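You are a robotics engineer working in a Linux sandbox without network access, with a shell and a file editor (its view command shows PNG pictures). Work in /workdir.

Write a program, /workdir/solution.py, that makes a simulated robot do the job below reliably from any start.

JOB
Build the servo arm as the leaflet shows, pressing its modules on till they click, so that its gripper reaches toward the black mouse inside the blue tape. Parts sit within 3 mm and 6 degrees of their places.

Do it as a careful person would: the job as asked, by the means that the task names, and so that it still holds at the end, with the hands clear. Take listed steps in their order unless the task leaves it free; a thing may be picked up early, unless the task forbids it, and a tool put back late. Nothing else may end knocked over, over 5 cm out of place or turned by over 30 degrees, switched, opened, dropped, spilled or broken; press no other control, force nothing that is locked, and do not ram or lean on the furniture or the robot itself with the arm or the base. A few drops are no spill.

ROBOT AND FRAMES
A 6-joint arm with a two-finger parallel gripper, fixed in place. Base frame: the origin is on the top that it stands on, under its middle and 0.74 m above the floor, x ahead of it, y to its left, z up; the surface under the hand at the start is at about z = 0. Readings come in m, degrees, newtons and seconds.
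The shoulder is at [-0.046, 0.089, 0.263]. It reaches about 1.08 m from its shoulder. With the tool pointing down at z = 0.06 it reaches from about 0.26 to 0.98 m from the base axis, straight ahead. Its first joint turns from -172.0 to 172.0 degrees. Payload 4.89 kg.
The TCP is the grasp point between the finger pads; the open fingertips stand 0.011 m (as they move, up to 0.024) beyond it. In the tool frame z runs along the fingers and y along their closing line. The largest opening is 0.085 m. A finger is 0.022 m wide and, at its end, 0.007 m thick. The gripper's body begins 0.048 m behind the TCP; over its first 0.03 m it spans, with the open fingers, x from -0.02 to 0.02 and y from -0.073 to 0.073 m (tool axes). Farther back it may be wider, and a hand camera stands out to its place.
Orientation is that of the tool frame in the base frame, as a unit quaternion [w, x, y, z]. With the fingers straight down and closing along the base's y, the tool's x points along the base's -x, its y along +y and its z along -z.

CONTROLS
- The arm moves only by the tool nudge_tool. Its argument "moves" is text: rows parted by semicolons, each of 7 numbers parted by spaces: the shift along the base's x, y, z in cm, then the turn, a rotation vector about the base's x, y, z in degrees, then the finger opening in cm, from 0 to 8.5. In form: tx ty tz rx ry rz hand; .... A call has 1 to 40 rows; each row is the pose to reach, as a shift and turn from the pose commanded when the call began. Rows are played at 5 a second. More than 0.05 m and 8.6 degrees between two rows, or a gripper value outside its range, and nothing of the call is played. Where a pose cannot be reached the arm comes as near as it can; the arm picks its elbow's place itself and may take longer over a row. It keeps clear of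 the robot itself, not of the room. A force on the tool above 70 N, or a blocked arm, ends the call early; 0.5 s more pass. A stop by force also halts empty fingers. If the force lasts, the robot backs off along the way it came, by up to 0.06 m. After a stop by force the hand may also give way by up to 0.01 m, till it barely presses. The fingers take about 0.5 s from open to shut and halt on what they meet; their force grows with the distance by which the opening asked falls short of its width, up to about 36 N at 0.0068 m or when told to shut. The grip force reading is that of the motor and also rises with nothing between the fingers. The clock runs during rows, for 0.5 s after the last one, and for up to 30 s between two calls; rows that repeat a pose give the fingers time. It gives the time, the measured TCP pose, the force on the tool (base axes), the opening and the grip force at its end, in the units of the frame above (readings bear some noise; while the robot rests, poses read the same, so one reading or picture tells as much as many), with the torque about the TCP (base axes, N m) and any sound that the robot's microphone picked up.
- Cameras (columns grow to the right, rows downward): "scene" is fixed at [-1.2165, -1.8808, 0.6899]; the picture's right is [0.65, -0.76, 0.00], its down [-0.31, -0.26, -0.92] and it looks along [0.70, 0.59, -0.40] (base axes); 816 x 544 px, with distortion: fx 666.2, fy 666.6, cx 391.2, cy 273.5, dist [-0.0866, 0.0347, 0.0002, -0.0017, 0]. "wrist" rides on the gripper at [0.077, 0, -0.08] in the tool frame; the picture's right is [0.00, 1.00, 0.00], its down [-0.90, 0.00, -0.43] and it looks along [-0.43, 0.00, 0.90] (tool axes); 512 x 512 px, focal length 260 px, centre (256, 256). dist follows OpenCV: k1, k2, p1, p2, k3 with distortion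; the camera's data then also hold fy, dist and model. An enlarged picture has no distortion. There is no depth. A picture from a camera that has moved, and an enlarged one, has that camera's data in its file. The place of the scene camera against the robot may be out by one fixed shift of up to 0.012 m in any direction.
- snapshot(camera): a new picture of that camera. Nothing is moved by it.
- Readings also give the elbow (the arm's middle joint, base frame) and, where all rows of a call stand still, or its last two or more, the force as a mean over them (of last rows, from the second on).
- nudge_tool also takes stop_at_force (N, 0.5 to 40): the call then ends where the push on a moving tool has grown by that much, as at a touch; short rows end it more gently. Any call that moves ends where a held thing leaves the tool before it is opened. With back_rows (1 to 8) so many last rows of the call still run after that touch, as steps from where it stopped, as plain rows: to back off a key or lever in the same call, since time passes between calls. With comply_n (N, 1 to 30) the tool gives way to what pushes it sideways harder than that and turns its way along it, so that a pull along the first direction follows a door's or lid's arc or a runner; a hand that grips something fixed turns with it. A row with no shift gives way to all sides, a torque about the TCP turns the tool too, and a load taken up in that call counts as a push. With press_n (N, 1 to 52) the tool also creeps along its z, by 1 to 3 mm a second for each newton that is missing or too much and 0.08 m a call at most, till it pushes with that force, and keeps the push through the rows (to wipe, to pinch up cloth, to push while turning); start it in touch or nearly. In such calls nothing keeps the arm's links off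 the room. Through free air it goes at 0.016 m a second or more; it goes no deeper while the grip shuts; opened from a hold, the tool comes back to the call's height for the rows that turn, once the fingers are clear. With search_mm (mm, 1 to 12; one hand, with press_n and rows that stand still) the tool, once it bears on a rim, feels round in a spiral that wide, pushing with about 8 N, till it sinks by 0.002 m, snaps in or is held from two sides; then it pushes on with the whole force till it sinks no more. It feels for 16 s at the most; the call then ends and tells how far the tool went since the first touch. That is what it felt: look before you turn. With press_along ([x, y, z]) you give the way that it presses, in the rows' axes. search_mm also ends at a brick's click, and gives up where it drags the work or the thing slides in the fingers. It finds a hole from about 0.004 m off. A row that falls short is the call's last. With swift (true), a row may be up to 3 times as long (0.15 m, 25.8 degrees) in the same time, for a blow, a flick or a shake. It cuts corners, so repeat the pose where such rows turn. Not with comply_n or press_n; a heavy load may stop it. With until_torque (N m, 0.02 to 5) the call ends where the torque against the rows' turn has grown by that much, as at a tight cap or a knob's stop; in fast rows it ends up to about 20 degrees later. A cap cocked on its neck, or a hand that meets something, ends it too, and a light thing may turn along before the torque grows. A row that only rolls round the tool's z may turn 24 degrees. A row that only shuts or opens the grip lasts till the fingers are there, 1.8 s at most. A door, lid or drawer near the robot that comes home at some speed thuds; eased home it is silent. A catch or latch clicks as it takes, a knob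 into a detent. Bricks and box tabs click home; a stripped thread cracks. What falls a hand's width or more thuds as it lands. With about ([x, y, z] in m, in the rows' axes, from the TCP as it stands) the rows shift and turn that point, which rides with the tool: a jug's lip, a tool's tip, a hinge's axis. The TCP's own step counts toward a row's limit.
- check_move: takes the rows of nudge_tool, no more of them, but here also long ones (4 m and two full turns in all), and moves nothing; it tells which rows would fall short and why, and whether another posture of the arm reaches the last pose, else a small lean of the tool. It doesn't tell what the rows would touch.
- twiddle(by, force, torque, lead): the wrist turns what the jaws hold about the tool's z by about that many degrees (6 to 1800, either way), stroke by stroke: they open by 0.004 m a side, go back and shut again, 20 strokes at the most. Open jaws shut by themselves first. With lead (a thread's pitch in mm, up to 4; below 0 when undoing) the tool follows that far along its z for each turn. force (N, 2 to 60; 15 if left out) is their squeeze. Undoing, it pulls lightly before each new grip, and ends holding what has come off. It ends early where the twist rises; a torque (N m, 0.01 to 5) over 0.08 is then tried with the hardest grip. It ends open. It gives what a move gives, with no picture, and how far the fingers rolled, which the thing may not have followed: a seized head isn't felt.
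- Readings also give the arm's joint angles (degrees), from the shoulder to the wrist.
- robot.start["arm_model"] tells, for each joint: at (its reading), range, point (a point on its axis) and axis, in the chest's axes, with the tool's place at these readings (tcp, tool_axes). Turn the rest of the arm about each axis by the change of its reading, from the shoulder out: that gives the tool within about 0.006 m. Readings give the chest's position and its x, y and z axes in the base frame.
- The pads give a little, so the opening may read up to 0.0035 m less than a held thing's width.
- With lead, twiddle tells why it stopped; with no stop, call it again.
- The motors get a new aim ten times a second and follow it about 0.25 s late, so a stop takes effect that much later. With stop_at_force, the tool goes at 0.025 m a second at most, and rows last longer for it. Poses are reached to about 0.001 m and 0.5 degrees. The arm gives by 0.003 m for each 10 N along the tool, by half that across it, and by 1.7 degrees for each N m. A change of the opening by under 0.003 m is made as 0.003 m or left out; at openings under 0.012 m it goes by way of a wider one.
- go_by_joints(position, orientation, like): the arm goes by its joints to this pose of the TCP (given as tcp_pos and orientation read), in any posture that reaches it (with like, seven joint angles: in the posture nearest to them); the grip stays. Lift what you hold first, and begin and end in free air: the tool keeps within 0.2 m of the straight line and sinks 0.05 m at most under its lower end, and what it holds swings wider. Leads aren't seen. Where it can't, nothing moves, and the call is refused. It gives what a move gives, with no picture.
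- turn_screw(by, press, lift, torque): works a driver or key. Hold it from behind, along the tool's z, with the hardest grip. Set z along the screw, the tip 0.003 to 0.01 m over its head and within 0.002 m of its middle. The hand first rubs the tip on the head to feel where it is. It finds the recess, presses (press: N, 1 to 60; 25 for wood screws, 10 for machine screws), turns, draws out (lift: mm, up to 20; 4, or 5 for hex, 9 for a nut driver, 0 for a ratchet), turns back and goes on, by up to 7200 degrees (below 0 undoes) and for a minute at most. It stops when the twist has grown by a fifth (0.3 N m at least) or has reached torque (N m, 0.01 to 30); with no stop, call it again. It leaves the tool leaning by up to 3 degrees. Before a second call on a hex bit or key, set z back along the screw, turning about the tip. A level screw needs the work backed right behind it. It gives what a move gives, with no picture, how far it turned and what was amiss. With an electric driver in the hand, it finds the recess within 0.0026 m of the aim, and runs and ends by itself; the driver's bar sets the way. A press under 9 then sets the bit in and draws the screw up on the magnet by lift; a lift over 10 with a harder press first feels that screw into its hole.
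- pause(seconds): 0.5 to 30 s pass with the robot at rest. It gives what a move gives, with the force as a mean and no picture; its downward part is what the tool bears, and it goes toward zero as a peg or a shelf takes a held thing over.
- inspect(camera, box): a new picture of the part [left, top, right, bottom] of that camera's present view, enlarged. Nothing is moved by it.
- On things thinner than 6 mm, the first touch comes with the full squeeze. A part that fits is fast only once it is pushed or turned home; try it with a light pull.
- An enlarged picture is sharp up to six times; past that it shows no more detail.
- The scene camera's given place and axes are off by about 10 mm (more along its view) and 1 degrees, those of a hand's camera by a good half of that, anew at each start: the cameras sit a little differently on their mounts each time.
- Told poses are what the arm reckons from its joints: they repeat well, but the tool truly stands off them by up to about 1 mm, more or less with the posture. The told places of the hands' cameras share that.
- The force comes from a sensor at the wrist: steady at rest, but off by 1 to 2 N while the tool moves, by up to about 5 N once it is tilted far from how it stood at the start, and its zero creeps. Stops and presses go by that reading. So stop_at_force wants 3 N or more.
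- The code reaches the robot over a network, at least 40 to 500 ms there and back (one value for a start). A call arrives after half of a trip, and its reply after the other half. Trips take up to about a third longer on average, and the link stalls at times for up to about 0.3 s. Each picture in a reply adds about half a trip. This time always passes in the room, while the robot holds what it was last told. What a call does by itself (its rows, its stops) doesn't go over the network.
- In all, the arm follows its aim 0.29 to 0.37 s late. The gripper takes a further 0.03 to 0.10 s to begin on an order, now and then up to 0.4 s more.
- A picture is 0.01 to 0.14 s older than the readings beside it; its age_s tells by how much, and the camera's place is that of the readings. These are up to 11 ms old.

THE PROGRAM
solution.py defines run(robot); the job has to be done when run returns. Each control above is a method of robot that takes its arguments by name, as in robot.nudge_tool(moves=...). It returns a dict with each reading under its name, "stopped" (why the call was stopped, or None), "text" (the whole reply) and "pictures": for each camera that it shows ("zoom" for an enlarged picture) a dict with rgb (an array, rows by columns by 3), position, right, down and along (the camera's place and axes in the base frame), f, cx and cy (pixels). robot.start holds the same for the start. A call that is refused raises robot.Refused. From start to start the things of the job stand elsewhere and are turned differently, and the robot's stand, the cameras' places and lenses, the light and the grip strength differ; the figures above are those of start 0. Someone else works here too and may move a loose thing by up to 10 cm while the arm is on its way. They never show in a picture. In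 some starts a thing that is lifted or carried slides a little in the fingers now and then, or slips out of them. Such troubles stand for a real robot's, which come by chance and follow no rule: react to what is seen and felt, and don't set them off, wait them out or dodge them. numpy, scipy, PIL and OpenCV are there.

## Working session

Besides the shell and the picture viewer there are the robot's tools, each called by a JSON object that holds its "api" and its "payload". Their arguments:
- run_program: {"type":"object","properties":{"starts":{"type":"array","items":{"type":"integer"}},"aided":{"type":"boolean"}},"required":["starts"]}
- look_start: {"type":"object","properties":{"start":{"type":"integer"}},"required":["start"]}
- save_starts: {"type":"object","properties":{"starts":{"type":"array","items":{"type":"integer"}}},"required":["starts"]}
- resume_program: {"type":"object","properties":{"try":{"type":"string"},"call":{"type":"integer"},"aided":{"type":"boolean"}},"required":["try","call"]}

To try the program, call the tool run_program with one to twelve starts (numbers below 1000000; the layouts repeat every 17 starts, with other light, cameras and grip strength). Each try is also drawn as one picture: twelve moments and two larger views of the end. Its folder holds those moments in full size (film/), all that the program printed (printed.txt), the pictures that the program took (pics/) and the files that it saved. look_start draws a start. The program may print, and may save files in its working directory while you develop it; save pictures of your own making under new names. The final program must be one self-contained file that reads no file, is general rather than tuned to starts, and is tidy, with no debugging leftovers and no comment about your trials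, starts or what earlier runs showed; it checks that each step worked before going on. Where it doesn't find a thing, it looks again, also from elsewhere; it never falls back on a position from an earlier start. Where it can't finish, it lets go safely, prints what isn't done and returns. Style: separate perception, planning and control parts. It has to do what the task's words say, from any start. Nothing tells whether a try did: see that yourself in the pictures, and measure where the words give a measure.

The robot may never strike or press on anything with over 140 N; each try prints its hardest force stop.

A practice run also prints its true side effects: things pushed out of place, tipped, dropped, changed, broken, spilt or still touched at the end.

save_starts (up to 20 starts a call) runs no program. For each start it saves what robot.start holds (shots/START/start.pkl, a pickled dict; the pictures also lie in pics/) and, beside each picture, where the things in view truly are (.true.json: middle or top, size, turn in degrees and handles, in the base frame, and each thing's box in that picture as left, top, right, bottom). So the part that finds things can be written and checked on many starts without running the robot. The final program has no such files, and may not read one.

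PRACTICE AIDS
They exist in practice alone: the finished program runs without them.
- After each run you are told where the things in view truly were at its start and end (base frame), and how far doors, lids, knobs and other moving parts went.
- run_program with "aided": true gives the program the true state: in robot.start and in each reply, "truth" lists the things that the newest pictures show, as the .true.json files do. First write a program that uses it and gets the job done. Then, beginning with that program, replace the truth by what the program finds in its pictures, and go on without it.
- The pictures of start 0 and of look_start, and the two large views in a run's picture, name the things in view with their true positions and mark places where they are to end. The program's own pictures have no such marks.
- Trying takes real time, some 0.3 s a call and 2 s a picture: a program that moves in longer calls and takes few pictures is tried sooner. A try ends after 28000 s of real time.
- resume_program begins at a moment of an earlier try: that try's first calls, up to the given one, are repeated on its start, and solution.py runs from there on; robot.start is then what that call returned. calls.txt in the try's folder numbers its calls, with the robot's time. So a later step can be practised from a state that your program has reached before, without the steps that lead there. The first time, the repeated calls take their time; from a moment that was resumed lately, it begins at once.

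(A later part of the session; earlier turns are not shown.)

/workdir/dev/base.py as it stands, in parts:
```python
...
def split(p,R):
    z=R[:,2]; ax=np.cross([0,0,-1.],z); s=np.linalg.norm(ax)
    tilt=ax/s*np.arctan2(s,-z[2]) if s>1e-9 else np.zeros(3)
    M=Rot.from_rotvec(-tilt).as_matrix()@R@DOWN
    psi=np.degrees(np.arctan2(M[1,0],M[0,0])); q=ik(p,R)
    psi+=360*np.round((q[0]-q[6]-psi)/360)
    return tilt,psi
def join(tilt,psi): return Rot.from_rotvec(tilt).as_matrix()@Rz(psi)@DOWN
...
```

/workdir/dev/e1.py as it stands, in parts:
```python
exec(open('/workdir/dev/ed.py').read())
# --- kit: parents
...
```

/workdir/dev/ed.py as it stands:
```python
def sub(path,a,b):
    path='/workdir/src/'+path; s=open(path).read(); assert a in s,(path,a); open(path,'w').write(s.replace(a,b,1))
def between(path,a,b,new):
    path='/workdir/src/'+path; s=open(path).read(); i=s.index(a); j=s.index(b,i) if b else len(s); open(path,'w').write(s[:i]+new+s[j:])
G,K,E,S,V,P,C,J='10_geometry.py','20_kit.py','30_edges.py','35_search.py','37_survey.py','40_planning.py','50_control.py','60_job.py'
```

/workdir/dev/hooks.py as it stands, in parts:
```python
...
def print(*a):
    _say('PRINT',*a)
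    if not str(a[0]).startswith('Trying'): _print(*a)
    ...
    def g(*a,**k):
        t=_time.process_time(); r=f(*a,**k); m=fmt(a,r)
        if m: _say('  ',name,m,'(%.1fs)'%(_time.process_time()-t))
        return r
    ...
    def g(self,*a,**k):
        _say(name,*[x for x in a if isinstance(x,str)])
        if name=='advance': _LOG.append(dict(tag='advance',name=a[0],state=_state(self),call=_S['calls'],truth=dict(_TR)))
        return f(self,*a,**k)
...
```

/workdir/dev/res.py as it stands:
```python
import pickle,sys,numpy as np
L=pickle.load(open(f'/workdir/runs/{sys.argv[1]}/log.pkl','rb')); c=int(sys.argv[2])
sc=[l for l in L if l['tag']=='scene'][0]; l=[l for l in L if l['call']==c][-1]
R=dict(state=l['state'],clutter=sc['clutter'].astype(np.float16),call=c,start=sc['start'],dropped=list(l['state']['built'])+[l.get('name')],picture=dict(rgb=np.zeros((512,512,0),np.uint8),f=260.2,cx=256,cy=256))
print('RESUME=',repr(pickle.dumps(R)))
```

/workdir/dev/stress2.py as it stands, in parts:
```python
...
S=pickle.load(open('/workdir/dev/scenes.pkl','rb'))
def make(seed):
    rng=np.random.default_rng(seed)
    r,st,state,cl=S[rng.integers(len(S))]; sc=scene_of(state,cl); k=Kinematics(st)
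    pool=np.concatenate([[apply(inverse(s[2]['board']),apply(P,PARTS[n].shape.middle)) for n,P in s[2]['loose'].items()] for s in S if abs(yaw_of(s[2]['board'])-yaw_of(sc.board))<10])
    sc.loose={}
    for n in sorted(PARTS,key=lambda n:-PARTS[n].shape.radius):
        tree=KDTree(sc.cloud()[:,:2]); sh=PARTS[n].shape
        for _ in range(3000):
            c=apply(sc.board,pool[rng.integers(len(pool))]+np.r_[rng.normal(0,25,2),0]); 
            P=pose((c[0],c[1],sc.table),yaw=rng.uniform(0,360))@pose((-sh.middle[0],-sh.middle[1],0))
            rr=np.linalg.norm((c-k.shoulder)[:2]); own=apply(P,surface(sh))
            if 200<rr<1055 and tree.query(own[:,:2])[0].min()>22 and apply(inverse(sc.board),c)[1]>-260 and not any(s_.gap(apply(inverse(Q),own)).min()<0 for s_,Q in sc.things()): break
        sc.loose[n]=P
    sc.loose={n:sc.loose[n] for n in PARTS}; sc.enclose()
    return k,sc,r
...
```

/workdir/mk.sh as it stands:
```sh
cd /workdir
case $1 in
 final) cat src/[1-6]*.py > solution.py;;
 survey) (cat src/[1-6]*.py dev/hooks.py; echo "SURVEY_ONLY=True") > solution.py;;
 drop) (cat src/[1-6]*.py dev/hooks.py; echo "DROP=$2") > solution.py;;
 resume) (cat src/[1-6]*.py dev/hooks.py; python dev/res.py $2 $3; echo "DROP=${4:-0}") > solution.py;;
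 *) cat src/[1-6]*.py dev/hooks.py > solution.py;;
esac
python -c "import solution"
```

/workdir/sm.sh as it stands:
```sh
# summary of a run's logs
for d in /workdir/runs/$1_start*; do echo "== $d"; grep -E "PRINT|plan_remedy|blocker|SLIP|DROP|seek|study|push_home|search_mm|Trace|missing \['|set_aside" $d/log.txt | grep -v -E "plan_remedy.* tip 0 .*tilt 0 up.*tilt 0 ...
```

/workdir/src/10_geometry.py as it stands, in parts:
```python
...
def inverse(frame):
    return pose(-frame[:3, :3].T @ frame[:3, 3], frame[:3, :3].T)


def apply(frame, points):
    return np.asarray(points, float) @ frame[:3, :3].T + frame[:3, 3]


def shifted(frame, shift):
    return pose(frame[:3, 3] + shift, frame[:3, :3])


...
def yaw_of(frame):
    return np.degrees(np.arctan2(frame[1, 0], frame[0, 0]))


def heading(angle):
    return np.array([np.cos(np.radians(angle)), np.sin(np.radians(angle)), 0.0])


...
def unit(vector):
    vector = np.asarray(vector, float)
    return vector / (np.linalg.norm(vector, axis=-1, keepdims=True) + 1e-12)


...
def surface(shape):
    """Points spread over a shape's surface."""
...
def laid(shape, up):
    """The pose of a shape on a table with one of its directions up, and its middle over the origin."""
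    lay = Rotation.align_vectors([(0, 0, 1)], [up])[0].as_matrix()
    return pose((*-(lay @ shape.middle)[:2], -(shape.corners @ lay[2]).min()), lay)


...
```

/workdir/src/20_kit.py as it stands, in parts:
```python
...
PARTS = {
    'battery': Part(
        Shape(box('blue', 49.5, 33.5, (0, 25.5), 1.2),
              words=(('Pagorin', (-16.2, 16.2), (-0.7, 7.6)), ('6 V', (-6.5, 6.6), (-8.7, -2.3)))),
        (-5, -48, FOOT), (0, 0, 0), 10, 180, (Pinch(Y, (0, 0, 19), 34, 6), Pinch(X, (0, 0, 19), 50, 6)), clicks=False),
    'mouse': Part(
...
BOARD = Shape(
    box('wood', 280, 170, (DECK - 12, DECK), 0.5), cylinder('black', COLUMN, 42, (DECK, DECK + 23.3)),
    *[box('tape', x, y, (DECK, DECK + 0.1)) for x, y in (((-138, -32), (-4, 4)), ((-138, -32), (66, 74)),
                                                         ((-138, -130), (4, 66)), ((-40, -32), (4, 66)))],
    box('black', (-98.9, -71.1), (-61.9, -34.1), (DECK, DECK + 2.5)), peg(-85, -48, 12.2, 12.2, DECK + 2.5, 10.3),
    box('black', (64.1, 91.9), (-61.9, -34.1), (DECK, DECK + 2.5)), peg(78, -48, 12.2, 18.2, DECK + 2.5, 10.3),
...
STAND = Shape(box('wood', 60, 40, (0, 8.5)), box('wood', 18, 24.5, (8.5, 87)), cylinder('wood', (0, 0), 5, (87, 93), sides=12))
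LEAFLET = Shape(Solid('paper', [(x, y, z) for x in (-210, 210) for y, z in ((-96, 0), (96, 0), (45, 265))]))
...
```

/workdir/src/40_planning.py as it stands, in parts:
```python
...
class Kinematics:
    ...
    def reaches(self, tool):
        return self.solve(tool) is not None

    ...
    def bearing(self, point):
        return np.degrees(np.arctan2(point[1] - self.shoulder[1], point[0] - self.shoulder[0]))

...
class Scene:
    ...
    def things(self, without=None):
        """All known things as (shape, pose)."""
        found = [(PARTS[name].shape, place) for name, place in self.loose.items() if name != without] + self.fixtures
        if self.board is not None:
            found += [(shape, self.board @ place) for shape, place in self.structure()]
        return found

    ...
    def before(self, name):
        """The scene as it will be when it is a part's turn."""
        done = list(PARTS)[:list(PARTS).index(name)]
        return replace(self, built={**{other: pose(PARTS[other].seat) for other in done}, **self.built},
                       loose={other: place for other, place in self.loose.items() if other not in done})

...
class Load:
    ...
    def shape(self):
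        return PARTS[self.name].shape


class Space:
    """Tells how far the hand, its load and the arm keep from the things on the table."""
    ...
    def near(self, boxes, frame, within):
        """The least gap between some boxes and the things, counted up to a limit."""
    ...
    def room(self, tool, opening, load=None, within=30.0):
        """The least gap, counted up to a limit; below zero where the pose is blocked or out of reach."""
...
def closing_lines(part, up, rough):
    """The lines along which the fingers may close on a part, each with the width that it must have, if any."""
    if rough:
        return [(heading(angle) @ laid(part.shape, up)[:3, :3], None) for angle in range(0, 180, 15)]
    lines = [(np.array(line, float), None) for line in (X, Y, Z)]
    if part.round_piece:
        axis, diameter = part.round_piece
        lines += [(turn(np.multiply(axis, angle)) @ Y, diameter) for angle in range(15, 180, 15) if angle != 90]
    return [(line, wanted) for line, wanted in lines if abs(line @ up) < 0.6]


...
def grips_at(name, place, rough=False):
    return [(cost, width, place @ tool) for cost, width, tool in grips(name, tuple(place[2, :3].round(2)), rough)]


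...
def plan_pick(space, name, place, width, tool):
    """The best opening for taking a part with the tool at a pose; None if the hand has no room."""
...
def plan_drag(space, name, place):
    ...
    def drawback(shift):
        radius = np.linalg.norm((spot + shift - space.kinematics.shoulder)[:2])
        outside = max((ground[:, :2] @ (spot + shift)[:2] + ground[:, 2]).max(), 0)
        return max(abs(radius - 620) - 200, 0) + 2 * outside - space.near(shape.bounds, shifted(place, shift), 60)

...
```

```bash
cd /workdir; cat dev/stress_a.txt | cut -c1-250 | grep -E "FAIL|DRAG|Error|Trace"; wc -l dev/stress_a.txt; sh sm.sh 024 170 14; cat dev/hooks.py
```

```text
0 3_start9 ['battery:lean23/w34', 'FAIL mouse r928 relyaw 86', 'stop button:lean8/w30', 'base servo:lean30/w20', 'elbow servo:lean23/w45', 'forearm:lean15/w12', 'camera:lean23/w24'] 8
12 _start12 ['DRAG mouse [-17.5  -30.31   0.  ] lean30', 'mouse:lean38/w49', 'stop button:lean15/w30', 'turntable:lean8/w56', 'wrist servo:lean8/w34'] 7
16 _start11 ['battery:lean45/w34', 'controller:lean30/w46', 'DRAG base servo [-53.62 -45.     0.  ] lean53', 'base servo:lean23/w20', 'forearm:lean8/w12', 'wrist servo:lean0/w34', 'camera:lean0/w24'] 7
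26 3_start9 ['DRAG mouse [-12.16  68.94   0.  ] lean30', 'FAIL mouse r971 relyaw -68', 'turntable:lean23/w56', 'shoulder servo:lean15/w45', 'forearm:lean15/w12', 'wrist servo:lean0/w34', 'camera:lean0/w24'] 14
30 1_start2 ['DRAG stop button [-53.62 -45.     0.  ] lean53', 'stop button:lean8/w30', 'controller:lean8/w46', 'base servo:lean15/w53', 'forearm:lean30/w12', 'counterweight:lean0/w28'] 19
31 _start11 ['DRAG mouse [-65.78  23.94   0.  ] lean38', 'mouse:lean8/w50', 'elbow servo:lean30/w42', 'gripper:lean8/w33', 'camera:lean0/w24'] 13
33 3_start9 ['DRAG mouse [-12.16  68.94   0.  ] lean23', 'gripper:lean23/w33', 'mouse:lean15/w52', 'FAIL stop button r981 relyaw -52', 'controller:lean8/w60'] 17
40 _start11 ['FAIL mouse r1050 relyaw -22', 'stop button:lean15/w30', 'shoulder servo:lean38/w42', 'elbow servo:lean38/w41', 'forearm:lean8/w12'] 8
61 2_start7 ['FAIL mouse r1045 relyaw 44', 'controller:lean23/w46', 'base servo:lean15/w53', 'elbow servo:lean38/w42', 'gripper:lean15/w33', 'camera:lean0/w24'] 5
62 2_start7 ['DRAG controller [-53.62  45.     0.  ] lean45', 'controller:lean15/w46', 'shoulder servo:lean0/w42', 'elbow servo:lean0/w42', 'wrist servo:lean0/w34', 'gripper:lean0/w33'] 5
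63 2_start7 ['DRAG mouse [12.16 68.94  0.  ] lean38', 'DRAG mouse [12.16 68.94  0.  ] lean30', 'DRAG mouse [-35.    60.62   0.  ] lean15', 'forearm:lean23/w28', 'wrist servo:lean15/w34', 'gripper:lean15/w33', 'FAIL counterweight r978 relyaw 50'] 5
71 8_start5 ['battery:lean8/w50', 'upper arm link:lean0/w32', 'controller:lean30/w46', 'DRAG turntable [ -6.08 -34.47   0.  ] lean30', 'turntable:lean30/w56', 'forearm:lean15/w12', 'camera:lean23/w24'] 6
93 8_start5 ['DRAG mouse [-12.16 -68.94   0.  ] lean23', 'mouse:lean8/w50', 'gripper:lean15/w22', 'upper arm link:lean45/w24'] 3
95 2_start7 ['battery:lean15/w50', 'DRAG mouse [-53.62  45.     0.  ] lean30', 'mouse:lean15/w52', 'turntable:lean30/w56', 'counterweight:lean8/w28', 'wrist servo:lean0/w34', 'camera:lean23/w24'] 4
96 _start16 ['DRAG mouse [-70.   0.   0.] lean23', 'gripper:lean0/w33', 'upper arm link:lean15/w32'] 3
99 8_start5 ['DRAG mouse [-65.78 -23.94   0.  ] lean53', 'DRAG mouse [-35.   -60.62   0.  ] lean30', 'elbow servo:lean15/w42', 'gripper:lean0/w33'] 3
106 _start11 ['DRAG mouse [-70.   0.   0.] lean30', 'DRAG mouse [-70.   0.   0.] lean15', 'base servo:lean30/w20', 'shoulder servo:lean30/w42', 'counterweight:lean38/w28'] 2
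107 1_start2 ['battery:lean15/w34', 'DRAG mouse [-35.    60.62   0.  ] lean30', 'mouse:lean45/w49', 'wrist servo:lean23/w34', 'gripper:lean30/w22', 'upper arm link:lean15/w32'] 3
119 2_start7 ['battery:lean15/w34', 'base servo:lean23/w53', 'gripper:lean38/w33', 'DRAG camera [-70.   0.   0.] lean45', 'camera:lean8/w24'] 4
120 dev/stress_a.txt
== /workdir/runs/024_start10
[122 223s]    seek stop button 0.90 [427.  69.  14.] tilt 0 up [0. 0. 1.] TRUE [427.  70.  13.] tilt 0 (1.4s)
[255 461s]    seek forearm 0.82 [775. 279.  13.] tilt 0 up [0. 0. 1.]; 0.48 [775. 170.  13.] tilt 0 up [-0. -0.  1.] TRUE [775. 279.  13.] tilt 0 (12.6s)
[472 855s] PRINT The servo arm is built.
== /workdir/runs/024_start11
[500 829s] PRINT The servo arm is built.
== /workdir/runs/024_start12
[347 568s] SLIP elbow servo [887.6 153.6 256.1]
[347 568s] PRINT Trying again: the part slipped out of the fingers.
[358 582s]    seek elbow servo 0.78 [944. 119.  19.] tilt 147 up [-0.54  0.   -0.84]; 0.28 [915. 145.  24.] tilt 41 up [-0.66 -0.    0.75] TRUE [944. 119.  19.] tilt 147 
[370 597s]    study elbow servo 0.85 [944. 118.  19.] tilt 147 up [-0.54 -0.   -0.84] 4 views TRUE [944. 119.  19.] tilt 147 (1.4s)
[382 614s]    plan_remedy elbow servo w 42 lean 7/50 tip 0 room 9.0 from [944. 118.  19.] tilt 147 up [-0.54 -0.   -0.84] to [894. 130.  23.] tilt 90 up [-1.  0.  0.] (0.
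[397 644s]    plan_remedy elbow servo w 42 lean 15/34 tip 0 room 9.0 from [897. 128.  23.] tilt 90 up [-1.  0.  0.] to [894. 130.  23.] tilt 41 up [-0.66 -0.    0.75] (0.
[412 670s]    plan_remedy elbow servo w 42 lean 15/26 tip 0 room 9.0 from [894. 130.  24.] tilt 41 up [-0.66 -0.    0.75] to [894. 130.  24.] tilt 0 up [0. 0. 1.] (0.1s)
[590 972s] PRINT The servo arm is built.
== /workdir/runs/024_start5
[479 782s] PRINT The servo arm is built.


import pickle as _pickle, sys as _sys, traceback as _tb, time as _time, random as _random
np.set_printoptions(suppress=True,precision=2,linewidth=200)
_NAMES={'arm battery':'battery','black mouse':'mouse','servo controller':'controller','red stop button':'stop button','blue elbow servo':'elbow servo','forearm tube':'forearm','small gripper':'gripper','white camera':'camera'}
_LOG=[]; _TR={}; _S={'calls':0,'b':None,'t':0,'stop':None}; _TXT=[]; _DROPPED=set()
def _state(b):
    s=b.scene
    return dict(table=s.table,board=s.board,wall=s.wall,ground=s.ground,loose=dict(s.loose),built=dict(s.built),fix=[('L' if a is LEAFLET else 'S',p) for a,p in s.fixtures],mount=b.arm.lens.mount,colour=b.arm.lens.table,barred=list(s.barred),unsure=set(b.unsure),
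                load=None if b.load is None else (b.load.name,b.load.width,b.load.hold),in_hand=None if getattr(b,'in_hand',None) is None else (b.in_hand.place.copy(),b.in_hand.support))
def _say(*a): _TXT.append(' '.join([f"[{_S['calls']} {_S['t']:.0f}s]"]+[str(x) for x in a]))
_print=print
def print(*a):
    _say('PRINT',*a)
    if not str(a[0]).startswith('Trying'): _print(*a)
_view=Arm.view
def _v(self,*a,**k):
    v=_view(self,*a,**k); f=_sys._getframe(1)
    _LOG.append(dict(tag=f.f_code.co_name,up=f.f_back.f_code.co_name,name=f.f_locals.get('name') or getattr(f.f_locals.get('load'),'name',None) or f.f_back.f_locals.get('name'),jpg=cv2.imencode('.jpg',v.rgb,[1,97,cv2.IMWRITE_JPEG_SAMPLING_FACTOR,cv2.IMWRITE_JPEG_SAMPLING_FACTOR_444])[1],f=v.focal,c=v.centre+0.5,tool=v.tool,w=v.opening,call=_S['calls'],state=_state(_S['b']),truth=dict(_TR),fresh=_S.get('fresh')))
    return v
Arm.view=_v
def _wrapf(name,fmt):
    f=globals()[name]
    def g(*a,**k):
        t=_time.process_time(); r=f(*a,**k); m=fmt(a,r)
        if m: _say('  ',name,m,'(%.1fs)'%(_time.process_time()-t))
        return r
    globals()[name]=g
def _pn(part): return [n for n,p in PARTS.items() if p is part or p.shape is part][0]
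def _d(a,b): return f'{(b-a)[:3,3]} {turn_of(b[:3,:3]@a[:3,:3].T)}'
def _tilt(p): return np.degrees(np.arccos(np.clip(p[2,2],-1,1)))
def _at(n,p): return f'{apply(p,PARTS[n].shape.middle).round(0)} tilt {_tilt(p):.0f} up {p[2,:3]}'
def _true(n): return f"TRUE {(np.array(_TR[n]['centre'])*1000).round(0)} tilt {_TR[n].get('tilt')}"+('' if n in _S.get('fresh',[]) else ' (stale)') if n in _TR else ''
_wrapf('examine',lambda a,r:f'{_pn(a[0])} {r[0]:.2f} {_d(a[1],r[1])}')
_wrapf('seek',lambda a,r:f'{_pn(a[0])} '+'; '.join(f'{m:.2f} {_at(_pn(a[0]),p)}' for m,p in r)+' '+_true(_pn(a[0])))
_wrapf('study',lambda a,r:f'{_pn(a[0])} {r[0]:.2f} {_at(_pn(a[0]),r[1])} {len(a[2])} views '+_true(_pn(a[0])))
_wrapf('slide_in_hand',lambda a,r:'None' if r is None else '' if np.allclose(r,np.eye(4)) else f'{apply(r,apply(a[1].place,a[0].middle))-apply(a[1].place,a[0].middle)} {turn_of(r)}')
_wrapf('refit_board',lambda a,r:f'{r.support} {_d(a[1],r.place)}')
_wrapf('fit_mate',lambda a,r:f'{r.support} {_d(a[1],r.place)}')
_wrapf('fit_spin',lambda a,r:f'{_pn(a[0])} {r:.1f}' if abs(r)>0.9 or r==0 else '')
_wrapf('plan_drag',lambda a,r:f'{a[1]} '+('None' if r is None else f'w {r[0].load.width:.0f} lean {180-_tilt(r[0].tool):.0f} {r[1]}'))
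_wrapf('blocker',lambda a,r:f'{a[2]} {r}')
_wrapf('calibrate',lambda a,r:f'{r.support} {r.place[:3,3]} {turn_of(r.place)} mount {a[0].mount[:3,3]}')
_wrapf('recognise',lambda a,r:f'{len(a[1])} spots, missing {[n for n in a[0] if n not in r]}')
_wrapf('plan_remedy',lambda a,r:f'{a[2]} '+('None' if r is None else f'w {r[0].load.width:.0f} lean {180-_tilt(r[0].tool):.0f}/{180-_tilt(r[1][0]@inverse(r[0].load.hold)):.0f} tip {angle_between(r[1][0][2,:3],r[1][1][2,:3]):.0f} room {r[0].room:.1f} from {_at(a[2],a[1].loose[a[2]])} to {_at(a[2],r[1][1])}'))
def _wrapm(cls,name):
    f=getattr(cls,name)
    def g(self,*a,**k):
        _say(name,*[x for x in a if isinstance(x,str)])
        if name=='advance': _LOG.append(dict(tag='advance',name=a[0],state=_state(self),call=_S['calls'],truth=dict(_TR)))
        return f(self,*a,**k)
    setattr(cls,name,g)
for _n in ('advance','find_again','recover','set_aside','push_home','put_down','withdraw','review'): _wrapm(Builder,_n)
_sv=Builder.survey
def _survey(self):
    _sv(self); _LOG.append(dict(tag='scene',state=_state(self),clutter=self.scene.clutter,truth=dict(_TR),call=_S['calls'],start={k:v for k,v in self.arm.robot.start.items() if k!='pictures'})); _say('surveyed',len(self.scene.clutter))
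    if globals().get('SURVEY_ONLY'): raise SystemExit
Builder.survey=_survey
_init=Builder.__init__
def _i(self,robot): _S['b']=self; _init(self,robot)
Builder.__init__=_i
_play=Arm.play
def _p(self,tools,opening=None,**k):
    b=_S['b']; f=_sys._getframe(1)
    if globals().get('DROP') and b.load and b.load.name not in _DROPPED and f.f_code.co_name=='follow' and f.f_back.f_code.co_name=='go':
        _DROPPED.add(b.load.name)
        if _RND.random()<DROP:
            i=_RND.randrange(1,len(tools)); tools=tools[:i+2]
            self.opening=0; rows=self.rows(tools).split('; '); w=min(8.5,b.load.width/10+1.5)
            rows=[r if j<i-1 else r.rsplit(' ',1)[0]+f' {w:.2f}' for j,r in enumerate(rows+[rows[-1]]*2)][-40:]
            self.note(self.robot.nudge_tool(moves='; '.join(rows))); self.aim=self.tool; self.opening=w*10
            _say('DROP',b.load.name,'at',self.tool[:3,3]); raise Trouble('test drop')
    try: r=_play(self,tools,opening,**k)
    except Trouble: _say('SLIP',b.load and b.load.name,self.tool[:3,3]); raise
    if opening==0 and f.f_code.co_name=='fingers' and 'load' in f.f_back.f_locals and abs(self.width-f.f_back.f_locals['load'].width)>1.5: _say('      width',round(self.width,1),round(f.f_back.f_locals['load'].width,1))
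    while f and 'end' not in f.f_locals: f=f.f_back
    extra=[l for l in r['text'].split('\n') if not any(l.startswith(x) for x in ('mean f','time_s','tcp_pos','orient','ft_','width','grip_f','joint','elbow','chest'))]
    if not k and not r['stopped'] and difference(tools[-1],self.tool)[0]>3 and len(tools)<40: _say('      SHORT',_d(tools[-1],self.tool),'F',self.force)
    if extra or 'press_n' in k or (k and f): _say('     ',k,'h %.1f'%(self.tool[2,3]-f.f_locals['end'][2,3]) if f else '',(self.tool-f.f_locals['end'])[:2,3] if f else self.tool[:3,3],'F',self.force,'Tz',self.torque[2],'w %.1f'%self.width,[e.split(';')[0].replace('the force on the tool changed by as much as was asked','touch')[:150] for e in extra])
    return r
Arm.play=_p
_run=run
def run(robot):
    global _RND; _RND=_random.Random(str(robot.start['tcp_pos'])+str(robot.start['pictures']['wrist']['rgb'].sum()))
    def wrap_(name):
        f=getattr(robot,name)
        def g(**k):
            r=f(**k); _S['calls']+=1; _S['t']=r.get('time_s',_S['t'])
            if name in ('snapshot','inspect'):
                _S['fresh']=[]
                for o in r.get('truth',[]) or []:
                    n=_NAMES.get(o['name'],o['name']); b=_S['b']; _S['fresh'].append(n)
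                    if n in _TR and (n in PARTS or 'board' in n or 'stand' in n) and _S.get('last')!=n and np.linalg.norm(np.subtract(o['centre'],_TR[n]['centre']))>0.0025 and not (b.load and b.load.name==n): _say('   TRUTH moved',n,_TR[n]['centre'],'->',o['centre'],o['yaw'],o.get('tilt'))
                    _TR[n]=o
                if _S['b'].load: _S['last']=_S['b'].load.name
            return r
        setattr(robot,name,g)
    for n in ('nudge_tool','snapshot','inspect','check_move','pause'): wrap_(n)
    try:
        if globals().get('RESUME'):
            R=_pickle.loads(RESUME); robot.start.setdefault('pictures',{}); robot.start['pictures']['wrist']=robot.snapshot(camera='wrist')['pictures']['wrist'] if 0 else R['picture']
            b=Builder(robot); st=R['state']; b.arm.lens.mount=st['mount']; b.arm.lens.table=st['colour']; _S['calls']=R['call']; _DROPPED.update(R['dropped']); b.kinematics=Kinematics(R['start'])
            b.scene=Scene(st['table'],st['board'],st['wall'],st['ground'],dict(st['loose']),dict(st['built']),[(LEAFLET if k=='L' else STAND,p) for k,p in st['fix']],R['clutter']); b.unsure=set(st['unsure']); b.arm.opening=b.arm.width
            _LOG.append(dict(tag='scene',state=_state(b),clutter=b.scene.clutter,truth={},call=R['call'],start=R['start']))
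            b.build(); b.withdraw(); print('left',[n for n in PARTS if n not in b.scene.built])
        else: _run(robot)
    except SystemExit: pass
    except Exception: print(_tb.format_exc())
    finally:
        _say('end cpu',round(_time.process_time())); _pickle.dump(_LOG,open('log.pkl','wb')); open('log.txt','w').write('\n'.join(_TXT)+'\n')
        _print('drops',sum('DROP' in t for t in _TXT),'slips',sum('SLIP' in t for t in _TXT),'other retries',sum('Trying' in t and 'test drop' not in t and 'slipped' not in t for t in _TXT))
```

```bash
cd /workdir && cat > dev/t24.py <<'EOF'
exec(open('/workdir/dev/stress2.py').read().split("if __name__")[0])
seen={}
for r,st,state,cl in S: seen[r.split('start')[1]]=(st,state)
for n in PARTS:
    print(n.ljust(15),' '.join(f"{p[0]:.0f},{p[1]:.0f}" for p in [apply(inverse(s['board']),apply(s['loose'][n],PARTS[n].shape.middle)) for st,s in seen.values() if n in s['loose']]))
print([ (k,s['board'][:2,3].round(), round(yaw_of(s['board']))) for k,(st,s) in seen.items()])
for seed in (0,26,33,40,61,63):
    k,sc,r=make(seed)
    n={33:'stop button',63:'counterweight'}.get(seed,'mouse'); P=sc.loose[n]; own=apply(P,surface(PARTS[n].shape))[:,:2]
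    print(seed,n,apply(inverse(sc.board),P[:3,3]).round(), sorted((round(KDTree(apply(Q,surface(sh))[:,:2]).query(own)[0].min()), 'L' if sh is LEAFLET else 'B' if sh is BOARD else 'S' if sh is STAND else [m for m in PARTS if PARTS[m].shape is sh][0]) for sh,Q in sc.things(n))[:3])
EOF
python dev/t24.py
```

```text
Traceback (most recent call last):
  File "/workdir/dev/t24.py", line 1, in <module>
    exec(open('/workdir/dev/stress2.py').read().split("if __name__")[0])
    ~~~~^^^^^^^^^^^^^^^^^^^^^^^^^^^^^^^^^^^^^^^^^^^^^^^^^^^^^^^^^^^^^^^^
  File "<string>", line 1
    exec(open('/workdir/dev/dry.py').read().split("
                                                  ^
SyntaxError: unterminated string literal (detected at line 1)
```

```bash
cd /workdir && sed -i '1s/.*/exec(open("\/workdir\/dev\/stress2.py").read().rsplit("if __name__",1)[0])/' dev/t24.py && python dev/t24.py
```

```text
battery         -279,238 -251,86 -181,-237 -210,-70 -206,-1 -147,-240 -199,65 -381,-12 -273,15 -209,-15 -356,29 -220,93 -330,161 -155,-185 -276,143 -262,222 -304,46
mouse           -71,156 -160,147 -37,149 -197,160 -203,121 30,-187 -89,150 -300,117 -82,135 -137,149 -31,140 -232,-140 -86,-179 -250,50 -116,141 -193,124 -94,159
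stop button     -327,83 -305,158 -179,137 -184,-217 -4,-130 -158,147 -236,168 -115,129 -338,117 -245,283 -363,198 -162,147 -173,157 -24,-192 -340,194 -101,-236 -288,128
controller      -261,-237 -6,-233 -374,78 -353,-159 -289,-154 -356,-128 -282,70 -178,-213 -163,-196 -345,42 -382,-105 -308,59 -223,-120 -375,31 -274,25 -372,125 -199,100
base servo      192,-22 234,129 319,188 266,66 175,134 260,39 300,0 252,-248 152,-251 -51,-160 216,142 307,107 27,-137 50,-167 211,-159 -26,-130 206,125
turntable       400,-73 75,-156 366,-200 322,-86 249,-40 337,-35 170,-171 244,72 343,34 296,-107 224,-97 166,-266 422,-20 155,-168 247,-77 78,-187 30,-163
shoulder servo  261,-33 230,63 296,11 235,-173 249,-124 408,-114 325,207 190,-87 378,-82 284,4 309,-187 333,31 200,-235 240,52 355,-101 110,-261 187,-108
upper arm link  131,-123 251,-5 287,-62 160,167 353,-8 211,-222 261,152 -8,-189 -29,-147 190,-19 369,-19 109,-134 209,250 267,148 353,31 341,54 367,-151
elbow servo     277,-197 396,-1 209,-50 316,196 249,257 272,187 413,51 411,42 284,243 285,120 231,59 408,-128 318,92 322,-2 238,133 275,-38 284,-209
forearm         143,158 24,171 400,75 5,148 453,104 -32,144 135,140 65,161 77,126 120,147 314,197 36,160 105,123 -17,163 101,172 109,159 78,165
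counterweight   212,46 184,-72 104,-183 198,2 77,-161 146,-132 388,-180 219,-179 205,-112 225,55 315,30 245,177 275,-59 439,6 -20,164 295,119 328,50
wrist servo     -57,-235 -335,53 -224,49 -240,10 -55,148 -299,139 -370,94 -311,-160 -264,109 -276,-130 -214,58 -125,-157 -217,49 -182,164 -393,105 -374,-8 -54,-161
gripper         -11,-154 -191,-103 -104,-228 -310,130 -315,240 -195,56 -233,-176 -187,-92 -404,-42 -337,151 -83,-130 -297,184 -387,84 -352,145 -351,-171 -193,-267 -393,-51
camera          -273,83 -229,171 -307,181 -124,-140 24,134 -207,-50 70,-152 8,-129 -205,-5 -273,151 -289,82 -239,-8 -298,102 -176,-32 -214,79 -269,144 -225,-1
[('0', array([655., 169.]), 0), ('1', array([605., 220.]), 0), ('2', array([ 583., -344.]), -45), ('3', array([655., 270.]), 0), ('4', array([ 584., -272.]), -45), ('6', array([ 654., -272.]), -45), ('7', array([ 583., -343.]), -45), ('8', array([605., 270.]), 0), ('11', array([ 653., -343.]), -45), ('12', array([655., 270.]), 0), ('13', array([554., 270.]), 0), ('14', array([605., 270.]), 0), ('15', array([555., 270.]), 0), ('16', array([604., 221.]), 0), ('9', array([ 583., -343.]), -45), ('10', array([555., 219.]), 0), ('5', array([655., 270.]), 0)]
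0 mouse [313. -65.   0.] [(48, 'shoulder servo'), (59, 'base servo'), (81, 'camera')]
26 mouse [412. -72.   0.] [(34, 'forearm'), (73, 'shoulder servo'), (92, 'turntable')]
33 stop button [253. 332.   0.] [(26, 'L'), (144, 'gripper'), (177, 'shoulder servo')]
40 mouse [299. 247.   0.] [(37, 'L'), (79, 'stop button'), (187, 'B')]
61 mouse [407. 101.   0.] [(36, 'gripper'), (87, 'elbow servo'), (91, 'camera')]
63 counterweight [270. 291.   0.] [(43, 'L'), (189, 'controller'), (223, 'mouse')]
```

```bash
cd /workdir && python - <<'EOF'
exec(open('dev/ed.py').read())
sub(P,"""        return [(heading(angle) @ laid(part.shape, up)[:3, :3], None) for angle in range(0, 180, 15)]
""","""        ways = itertools.product(range(0, 180, 15), (0, -0.18, 0.18))
        return [(unit(heading(angle) + (0, 0, rise)) @ laid(part.shape, up)[:3, :3], None) for angle, rise in ways]
""")
s=open('dev/stress2.py').read()
s=s.replace("def make(seed):","def make(seed):\n    own_pool=seed>=1000")
s=s.replace("        tree=KDTree(","        if own_pool: pool=np.array([apply(inverse(s[2]['board']),apply(s[2]['loose'][n],PARTS[n].shape.middle)) for s in S if n in s[2]['loose']])\n        tree=KDTree(")
s=s.replace("rng.normal(0,25,2)","rng.normal(0,45 if own_pool else 25,2)")
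open('dev/stress2.py','w').write(s)
EOF
export OMP_NUM_THREADS=1 OPENBLAS_NUM_THREADS=1; nohup python dev/stress2.py 1000 1300 > dev/stress_b.txt 2>&1 &
cd /workdir; for s in 0 26 33 40 61 63; do OMP_NUM_THREADS=1 python dev/stress2.py $s $((s+1)); done
```

```text
0 3_start9 ['battery:lean23/w34', 'FAIL mouse r928 relyaw 86', 'stop button:lean8/w30', 'base servo:lean30/w20', 'elbow servo:lean23/w45', 'forearm:lean15/w12', 'camera:lean23/w24'] 7
26 3_start9 ['DRAG mouse [-12.16  68.94   0.  ] lean30', 'FAIL mouse r971 relyaw -68', 'turntable:lean23/w56', 'shoulder servo:lean15/w45', 'forearm:lean15/w12', 'wrist servo:lean0/w34', 'camera:lean0/w24'] 12
33 3_start9 ['DRAG mouse [-12.16  68.94   0.  ] lean23', 'gripper:lean23/w33', 'mouse:lean15/w52', 'FAIL stop button r981 relyaw -52', 'controller:lean8/w60'] 13
40 _start11 ['FAIL mouse r1050 relyaw -22', 'stop button:lean15/w30', 'shoulder servo:lean38/w42', 'elbow servo:lean38/w41', 'forearm:lean8/w12'] 12
61 2_start7 ['DRAG mouse [12.16 68.94  0.  ] lean32', 'mouse:lean30/w52', 'controller:lean23/w46', 'base servo:lean15/w53', 'elbow servo:lean38/w42', 'gripper:lean15/w33', 'camera:lean0/w24'] 12
63 2_start7 ['DRAG mouse [12.16 68.94  0.  ] lean38', 'DRAG mouse [12.16 68.94  0.  ] lean25', 'DRAG mouse [-35.    60.62   0.  ] lean13', 'forearm:lean23/w28', 'wrist servo:lean15/w34', 'gripper:lean15/w33', 'FAIL counterweight r978 relyaw 50'] 13
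```

```bash
cd /workdir && cat > dev/t25.py <<'EOF'
exec(open("/workdir/dev/stress2.py").read().rsplit("if __name__",1)[0])
import collections
seed,n=int(sys.argv[1]),sys.argv[2]
k,sc,r=make(seed); sc=sc.before(n); P=sc.loose[n]; sp=Space(k,sc,n)
print(apply(inverse(sc.board),P[:3,3]),yaw_of(P)-k.bearing(P[:3,3]))
for rough in (False,True):
    G=grips_at(n,P,rough); R=[g for g in G if k.reaches(g[2])]; ok=[g for g in R if plan_pick(sp,n,P,g[1],g[2])]
    print(rough,len(G),len(R),len(ok))
    print(collections.Counter((round(w),round(180-np.degrees(np.arccos(t[2,2]))),round(t[2,1],1)) for c,w,t in R).most_common(12))
    print(sorted((round(sp.room(t,w)) for c,w,t in R),reverse=True)[:20])
EOF
python dev/t25.py 0 mouse; python dev/t25.py 33 'stop button';  python dev/t25.py 63 counterweight; python dev/t25.py 40 mouse
```

```text
[312.93 -64.93   0.  ] 85.93568543513749
False 116 0 0
[]
[]
True 4592 1835 1345
[((53, 8, np.float64(0.0)), 16), ((54, 45, np.float64(0.0)), 12), ((58, 8, np.float64(0.0)), 10), ((58, 15, np.float64(0.0)), 10), ((56, 30, np.float64(0.0)), 10), ((56, 38, np.float64(0.0)), 10), ((60, 23, np.float64(0.0)), 10), ((57, 60, np.float64(0.0)), 10), ((54, 60, np.float64(0.0)), 10), ((54, 15, np.float64(0.0)), 8), ((57, 15, np.float64(0.0)), 8), ((55, 30, np.float64(0.0)), 8)]
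[30, 30, 30, 30, 30, 30, 30, 30, 30, 30, 30, 30, 30, 30, 30, 30, 30, 30, 30, 30]
[253.49 332.29   0.  ] -51.937210663290884
False 608 135 0
[((30, 30, np.float64(0.0)), 20), ((30, 60, np.float64(0.0)), 20), ((30, 23, np.float64(0.0)), 16), ((30, 38, np.float64(0.0)), 15), ((30, 45, np.float64(0.0)), 15), ((30, 53, np.float64(0.0)), 15), ((30, 68, np.float64(0.0)), 12), ((30, 15, np.float64(0.0)), 4), ((26, 30, np.float64(0.0)), 4), ((26, 38, np.float64(0.0)), 4), ((26, 45, np.float64(0.0)), 4), ((26, 53, np.float64(0.0)), 4)]
[-15, -17, -17, -17, -17, -18, -18, -18, -19, -19, -19, -19, -19, -19, -20, -20, -21, -22, -22, -22]
True 5578 1312 0
[((30, 60, np.float64(0.0)), 60), ((30, 67, np.float64(0.0)), 48), ((30, 38, np.float64(0.0)), 45), ((30, 45, np.float64(0.0)), 43), ((30, 52, np.float64(0.0)), 40), ((29, 39, np.float64(0.2)), 40), ((29, 39, np.float64(-0.2)), 40), ((29, 46, np.float64(-0.2)), 37), ((29, 46, np.float64(0.2)), 35), ((29, 53, np.float64(0.2)), 31), ((29, 53, np.float64(-0.2)), 31), ((30, 30, np.float64(0.0)), 30)]
[-15, -15, -15, -15, -16, -16, -16, -16, -16, -16, -16, -16, -16, -16, -16, -16, -16, -16, -16, -16]
[270.29 291.42   0.  ] -129.98684512954432
False 192 68 0
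[((28, 23, np.float64(0.0)), 14), ((28, 30, np.float64(0.0)), 12), ((28, 38, np.float64(0.0)), 8), ((28, 45, np.float64(0.0)), 8), ((28, 53, np.float64(0.0)), 8), ((28, 60, np.float64(0.0)), 8), ((28, 68, np.float64(0.0)), 8), ((28, 15, np.float64(0.0)), 2)]
[-14, -15, -15, -17, -17, -17, -19, -19, -20, -20, -24, -24, -26, -31, -33, -33, -34, -34, -34, -34]
True 1992 466 0
[((28, 23, np.float64(0.0)), 14), ((32, 38, np.float64(0.0)), 14), ((28, 30, np.float64(0.0)), 12), ((28, 38, np.float64(0.0)), 8), ((34, 45, np.float64(0.0)), 8), ((28, 45, np.float64(0.0)), 8), ((28, 52, np.float64(0.0)), 8), ((34, 52, np.float64(0.0)), 8), ((34, 60, np.float64(0.0)), 8), ((33, 45, np.float64(0.0)), 8), ((28, 60, np.float64(0.0)), 8), ((28, 67, np.float64(0.0)), 8)]
[5, 1, -2, -2, -3, -3, -5, -6, -7, -7, -7, -8, -8, -9, -9, -9, -9, -9, -14, -14]
[298.94 247.16   0.  ] 158.06102915493227
False 116 9 0
[((52, 38, np.float64(0.0)), 2), ((52, 45, np.float64(0.0)), 2), ((52, 53, np.float64(0.0)), 2), ((52, 60, np.float64(0.0)), 2), ((52, 68, np.float64(-0.0)), 1)]
[-20, -21, -22, -22, -23, -32, -34, -37, -52]
True 4592 511 0
[((52, 60, np.float64(0.0)), 6), ((53, 52, np.float64(0.0)), 6), ((53, 61, np.float64(0.2)), 6), ((45, 52, np.float64(-0.0)), 6), ((52, 45, np.float64(0.0)), 5), ((52, 52, np.float64(0.0)), 5), ((50, 46, np.float64(-0.2)), 5), ((50, 53, np.float64(0.2)), 5), ((42, 38, np.float64(0.0)), 5), ((50, 68, np.float64(-0.2)), 5), ((48, 60, np.float64(0.0)), 5), ((51, 45, np.float64(0.0)), 4)]
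[1, 1, 1, 1, 0, 0, 0, -1, -2, -2, -2, -2, -2, -3, -4, -5, -5, -5, -5, -5]
```

```bash
cd /workdir && python - <<'EOF'
exec(open('dev/ed.py').read())
sub(P,"space.near(shape.bounds, shifted(place, shift), 60)","space.near(shape.bounds, shifted(place, shift), 60) / 2")
EOF
for s in 0 26; do OMP_NUM_THREADS=1 python dev/stress2.py $s $((s+1)); done; wc -l dev/stress_b.txt;  grep -E "FAIL|DRAG|Error|Trace" dev/stress_b.txt | cut -c1-250; sh mk.sh drop 0.5
```

```text
0 3_start9 ['battery:lean23/w34', 'DRAG mouse [12.16 68.94  0.  ] lean8', 'stop button:lean8/w30', 'base servo:lean30/w20', 'elbow servo:lean23/w45', 'forearm:lean15/w12', 'camera:lean23/w24'] 10
26 3_start9 ['DRAG mouse [-12.16  68.94   0.  ] lean30', 'FAIL mouse r971 relyaw -68', 'turntable:lean23/w56', 'shoulder servo:lean15/w45', 'forearm:lean15/w12', 'wrist servo:lean0/w34', 'camera:lean0/w24'] 11
40 dev/stress_b.txt
1003 2_start3 ['shoulder servo:lean8/w42', 'counterweight:lean15/w28', 'gripper:lean0/w33', 'DRAG elbow servo [  6.08 -34.47   0.  ] lean30', 'elbow servo:lean30/w18'] 8
1011 2_start3 ['stop button:lean8/w30', 'base servo:lean8/w53', 'shoulder servo:lean30/w41', 'forearm:lean15/w12', 'camera:lean0/w24', 'upper arm link:lean23/w32', 'DRAG elbow servo [-65.78 -23.94   0.  ] lean45', 'elbow servo:lean15/w45'] 6
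1015 _start11 ['DRAG base servo [-6.08 34.47  0.  ] lean38', 'base servo:lean53/w53', 'turntable:lean15/w12', 'shoulder servo:lean8/w42', 'elbow servo:lean30/w41'] 4
1024 _start11 ['base servo:lean30/w20', 'turntable:lean15/w56', 'forearm:lean0/w12', 'counterweight:lean0/w28', 'camera:lean0/w24', 'DRAG elbow servo [-17.5  -30.31   0.  ] lean32', 'FAIL elbow servo r1033 relyaw -35'] 6
1031 _start10 ['FAIL stop button r665 relyaw 3', 'controller:lean8/w46', 'turntable:lean15/w56', 'forearm:lean15/w12'] 10
```

{"api": "run_program", "payload": {"starts": [17,19,21,23], "aided": true}}

```text
start 17: the program ran to its end; ended at 2936 s after 1541 calls; force stops 0; side effects: none; picture: runs/025_start17/film.png
truly, at the start (base frame, m): black mouse middle [0.584, 0.326, 0.016], turned -173.0 degrees; servo controller middle [0.394, -0.067, 0.012], turned 57.0 degrees; base servo middle [0.847, 0.147, 0.024], turned 128.0 degrees; turntable middle [1.055, 0.096, 0.012], turned -108.0 degrees; shoulder servo middle [0.916, 0.137, 0.024], turned -169.0 degrees; upper arm link middle [0.785, 0.047, 0.039], turned -89.0 degrees; blue elbow servo middle [0.932, -0.027, 0.024], turned 68.0 degrees; forearm tube middle [0.798, 0.328, 0.013], turned 1.0 degrees; counterweight middle [0.867, 0.216, 0.008], turned 36.0 degrees; wrist servo middle [0.597, -0.066, 0.033], turned -27.0 degrees; small gripper middle [0.643, 0.016, 0.06], turned 55.0 degrees; white camera middle [0.382, 0.253, 0.013], turned -60.0 degrees; arm base board middle [0.655, 0.17, 0.019], turned 0.0 degrees; wooden gripper stand middle [0.355, 0.115, 0.047], turned 0.0 degrees
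truly, at the end (base frame, m): arm battery middle [0.65, 0.122, 0.029], turned 0.0 degrees; black mouse middle [0.57, 0.205, 0.03], turned 0.0 degrees; servo controller middle [0.733, 0.122, 0.029], turned 0.0 degrees; red stop button middle [0.57, 0.122, 0.03], turned 179.0 degrees; base servo middle [0.72, 0.205, 0.04], turned 0.0 degrees; turntable middle [0.73, 0.205, 0.066], turned 180.0 degrees; shoulder servo middle [0.738, 0.205, 0.091], turned 0.0 degrees; upper arm link middle [0.73, 0.205, 0.144], turned 0.0 degrees; blue elbow servo middle [0.737, 0.205, 0.197], turned 0.0 degrees; forearm tube middle [0.69, 0.205, 0.223], turned 0.0 degrees; counterweight middle [0.759, 0.205, 0.234], turned 0.0 degrees; wrist servo middle [0.595, 0.204, 0.215], turned 0.0 degrees; small gripper middle [0.57, 0.204, 0.162], turned 0.0 degrees; white camera middle [0.594, 0.205, 0.251], turned 1.0 degrees; arm base board middle [0.655, 0.17, 0.019], turned 0.0 degrees
The servo arm is built.
drops 6 slips 4 other retries 4

start 19: the program ran to its end; ended at 1434 s after 878 calls; force stops 0; side effects: none; picture: runs/025_start19/film.png
truly, at the start (base frame, m): arm battery middle [0.288, -0.382, 0.013], turned -113.0 degrees; black mouse middle [0.663, -0.21, 0.016], turned -55.0 degrees; servo controller middle [0.374, -0.022, 0.012], turned 142.0 degrees; red stop button middle [0.554, -0.119, 0.013], turned -94.0 degrees; base servo middle [0.942, -0.436, 0.024], turned -115.0 degrees; turntable middle [0.7, -0.742, 0.012], turned 93.0 degrees; shoulder servo middle [0.8, -0.545, 0.024], turned 101.0 degrees; upper arm link middle [0.742, -0.59, 0.039], turned 149.0 degrees; blue elbow servo middle [0.696, -0.526, 0.024], turned 74.0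 degrees; forearm tube middle [0.919, -0.573, 0.013], turned 32.0 degrees; counterweight middle [0.527, -0.546, 0.008], turned 154.0 degrees; wrist servo middle [0.459, -0.149, 0.033], turned -79.0 degrees; small gripper middle [0.348, -0.431, 0.06], turned 91.0 degrees; white camera middle [0.494, 0.003, 0.013], turned 40.0 degrees; arm leaflet middle [0.812, -0.138, 0.133], turned -44.0 degrees; wooden gripper stand middle [0.332, -0.17, 0.047], turned -45.0 degrees
truly, at the end (base frame, m): arm battery middle [0.547, -0.374, 0.029], turned -45.0 degrees; black mouse middle [0.549, -0.259, 0.03], turned -46.0 degrees; servo controller middle [0.605, -0.432, 0.029], turned -45.0 degrees; red stop button middle [0.49, -0.317, 0.03], turned -134.0 degrees; base servo middle [0.654, -0.364, 0.04], turned -45.0 degrees; turntable middle [0.661, -0.371, 0.066], turned 135.0 degrees; shoulder servo middle [0.667, -0.377, 0.091], turned -45.0 degrees; upper arm link middle [0.661, -0.371, 0.144], turned 135.0 degrees; blue elbow servo middle [0.666, -0.376, 0.197], turned -45.0 degrees; forearm tube middle [0.633, -0.343, 0.223], turned -45.0 degrees; counterweight middle [0.682, -0.392, 0.234], turned -45.0 degrees; wrist servo middle [0.565, -0.276, 0.215], turned -45.0 degrees; small gripper middle [0.548, -0.258, 0.162], turned 135.0 degrees; white camera middle [0.565, -0.275, 0.251], turned -46.0 degrees; arm base board middle [0.584, -0.343, 0.019], turned -45.0 degrees
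The servo arm is built.
drops 7 slips 0 other retries 1

start 21: the program ran to its end; ended at 1506 s after 815 calls; force stops 0; side effects: none; picture: runs/025_start21/film.png
truly, at the start (base frame, m): arm battery middle [0.437, -0.127, 0.013], turned -79.0 degrees; black mouse middle [0.526, -0.043, 0.016], turned 47.0 degrees; servo controller middle [0.271, -0.177, 0.012], turned 167.0 degrees; red stop button middle [0.488, -0.362, 0.013], turned 14.0 degrees; base servo middle [0.802, -0.302, 0.024], turned -95.0 degrees; turntable middle [0.73, -0.477, 0.012], turned 19.0 degrees; shoulder servo middle [0.671, -0.536, 0.024], turned 86.0 degrees; upper arm link middle [0.827, -0.528, 0.039], turned -98.0 degrees; blue elbow servo middle [0.941, -0.268, 0.024], turned -115.0 degrees; forearm tube middle [0.976, -0.519, 0.013], turned -152.0 degrees; counterweight middle [0.523, -0.44, 0.008], turned 157.0 degrees; wrist servo middle [0.649, -0.13, 0.033], turned -58.0 degrees; small gripper middle [0.531, 0.12, 0.06], turned 169.0 degrees; white camera middle [0.695, -0.195, 0.013], turned 101.0 degrees; green terminal block middle [0.32, 0.112, 0.011], turned -45.0 degrees; wooden gripper stand middle [0.332, -0.099, 0.047], turned -45.0 degrees
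truly, at the end (base frame, m): arm battery middle [0.546, -0.302, 0.029], turned -45.0 degrees; black mouse middle [0.548, -0.188, 0.03], turned -45.0 degrees; servo controller middle [0.604, -0.361, 0.029], turned -45.0 degrees; red stop button middle [0.489, -0.246, 0.03], turned -46.0 degrees; base servo middle [0.654, -0.294, 0.04], turned -45.0 degrees; turntable middle [0.661, -0.301, 0.066], turned -45.0 degrees; shoulder servo middle [0.666, -0.306, 0.091], turned -45.0 degrees; upper arm link middle [0.661, -0.301, 0.144], turned -45.0 degrees; blue elbow servo middle [0.666, -0.306, 0.197], turned -45.0 degrees; forearm tube middle [0.633, -0.272, 0.223], turned -46.0 degrees; counterweight middle [0.681, -0.322, 0.234], turned -45.0 degrees; wrist servo middle [0.565, -0.205, 0.215], turned -45.0 degrees; small gripper middle [0.548, -0.187, 0.162], turned -45.0 degrees; white camera middle [0.566, -0.204, 0.251], turned -45.0 degrees; arm base board middle [0.583, -0.272, 0.019], turned -45.0 degrees
The servo arm is built.
drops 5 slips 0 other retries 0

start 23: the program ran to its end; ended at 3464 s after 1720 calls; force stops 0; side effects: none; picture: runs/025_start23/film.png
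truly, at the start (base frame, m): arm battery middle [0.381, -0.338, 0.013], turned -105.0 degrees; black mouse middle [0.543, -0.425, 0.016], turned -167.0 degrees; servo controller middle [0.312, -0.11, 0.012], turned 140.0 degrees; red stop button middle [0.647, -0.057, 0.013], turned -117.0 degrees; base servo middle [0.866, -0.428, 0.024], turned -135.0 degrees; turntable middle [0.867, -0.536, 0.012], turned -59.0 degrees; shoulder servo middle [0.862, -0.641, 0.024], turned -26.0 degrees; upper arm link middle [0.647, -0.579, 0.039], turned -76.0 degrees; blue elbow servo middle [0.978, -0.333, 0.024], turned -172.0 degrees; forearm tube middle [0.734, -0.147, 0.013], turned -53.0 degrees; counterweight middle [0.664, -0.468, 0.008], turned -176.0 degrees; wrist servo middle [0.541, 0.038, 0.033], turned -76.0 degrees; small gripper middle [0.556, -0.095, 0.06], turned -41.0 degrees; white camera middle [0.473, -0.161, 0.013], turned -171.0 degrees; wooden gripper stand middle [0.403, -0.099, 0.047], turned -45.0 degrees; purple motor driver middle [0.276, 0.0, 0.011], turned -45.0 degrees
truly, at the end (base frame, m): arm battery middle [0.617, -0.302, 0.029], turned -45.0 degrees; black mouse middle [0.62, -0.188, 0.03], turned -45.0 degrees; servo controller middle [0.676, -0.361, 0.029], turned -45.0 degrees; red stop button middle [0.561, -0.246, 0.03], turned 134.0 degrees; base servo middle [0.725, -0.293, 0.04], turned -45.0 degrees; turntable middle [0.732, -0.301, 0.066], turned -45.0 degrees; shoulder servo middle [0.738, -0.306, 0.091], turned -45.0 degrees; upper arm link middle [0.732, -0.301, 0.144], turned 135.0 degrees; blue elbow servo middle [0.738, -0.306, 0.197], turned -45.0 degrees; forearm tube middle [0.705, -0.273, 0.224], turned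 -45.0 degrees; counterweight middle [0.768, -0.471, 0.008], turned 135.0 degrees; wrist servo middle [0.541, 0.038, 0.033], turned -76.0 degrees; small gripper middle [0.556, -0.095, 0.06], turned -41.0 degrees; white camera middle [0.473, -0.161, 0.013], turned -171.0 degrees; arm base board middle [0.655, -0.272, 0.019], turned -45.0 degrees
Not built in: counterweight, wrist servo, gripper, camera
drops 9 slips 4 other retries 8
```

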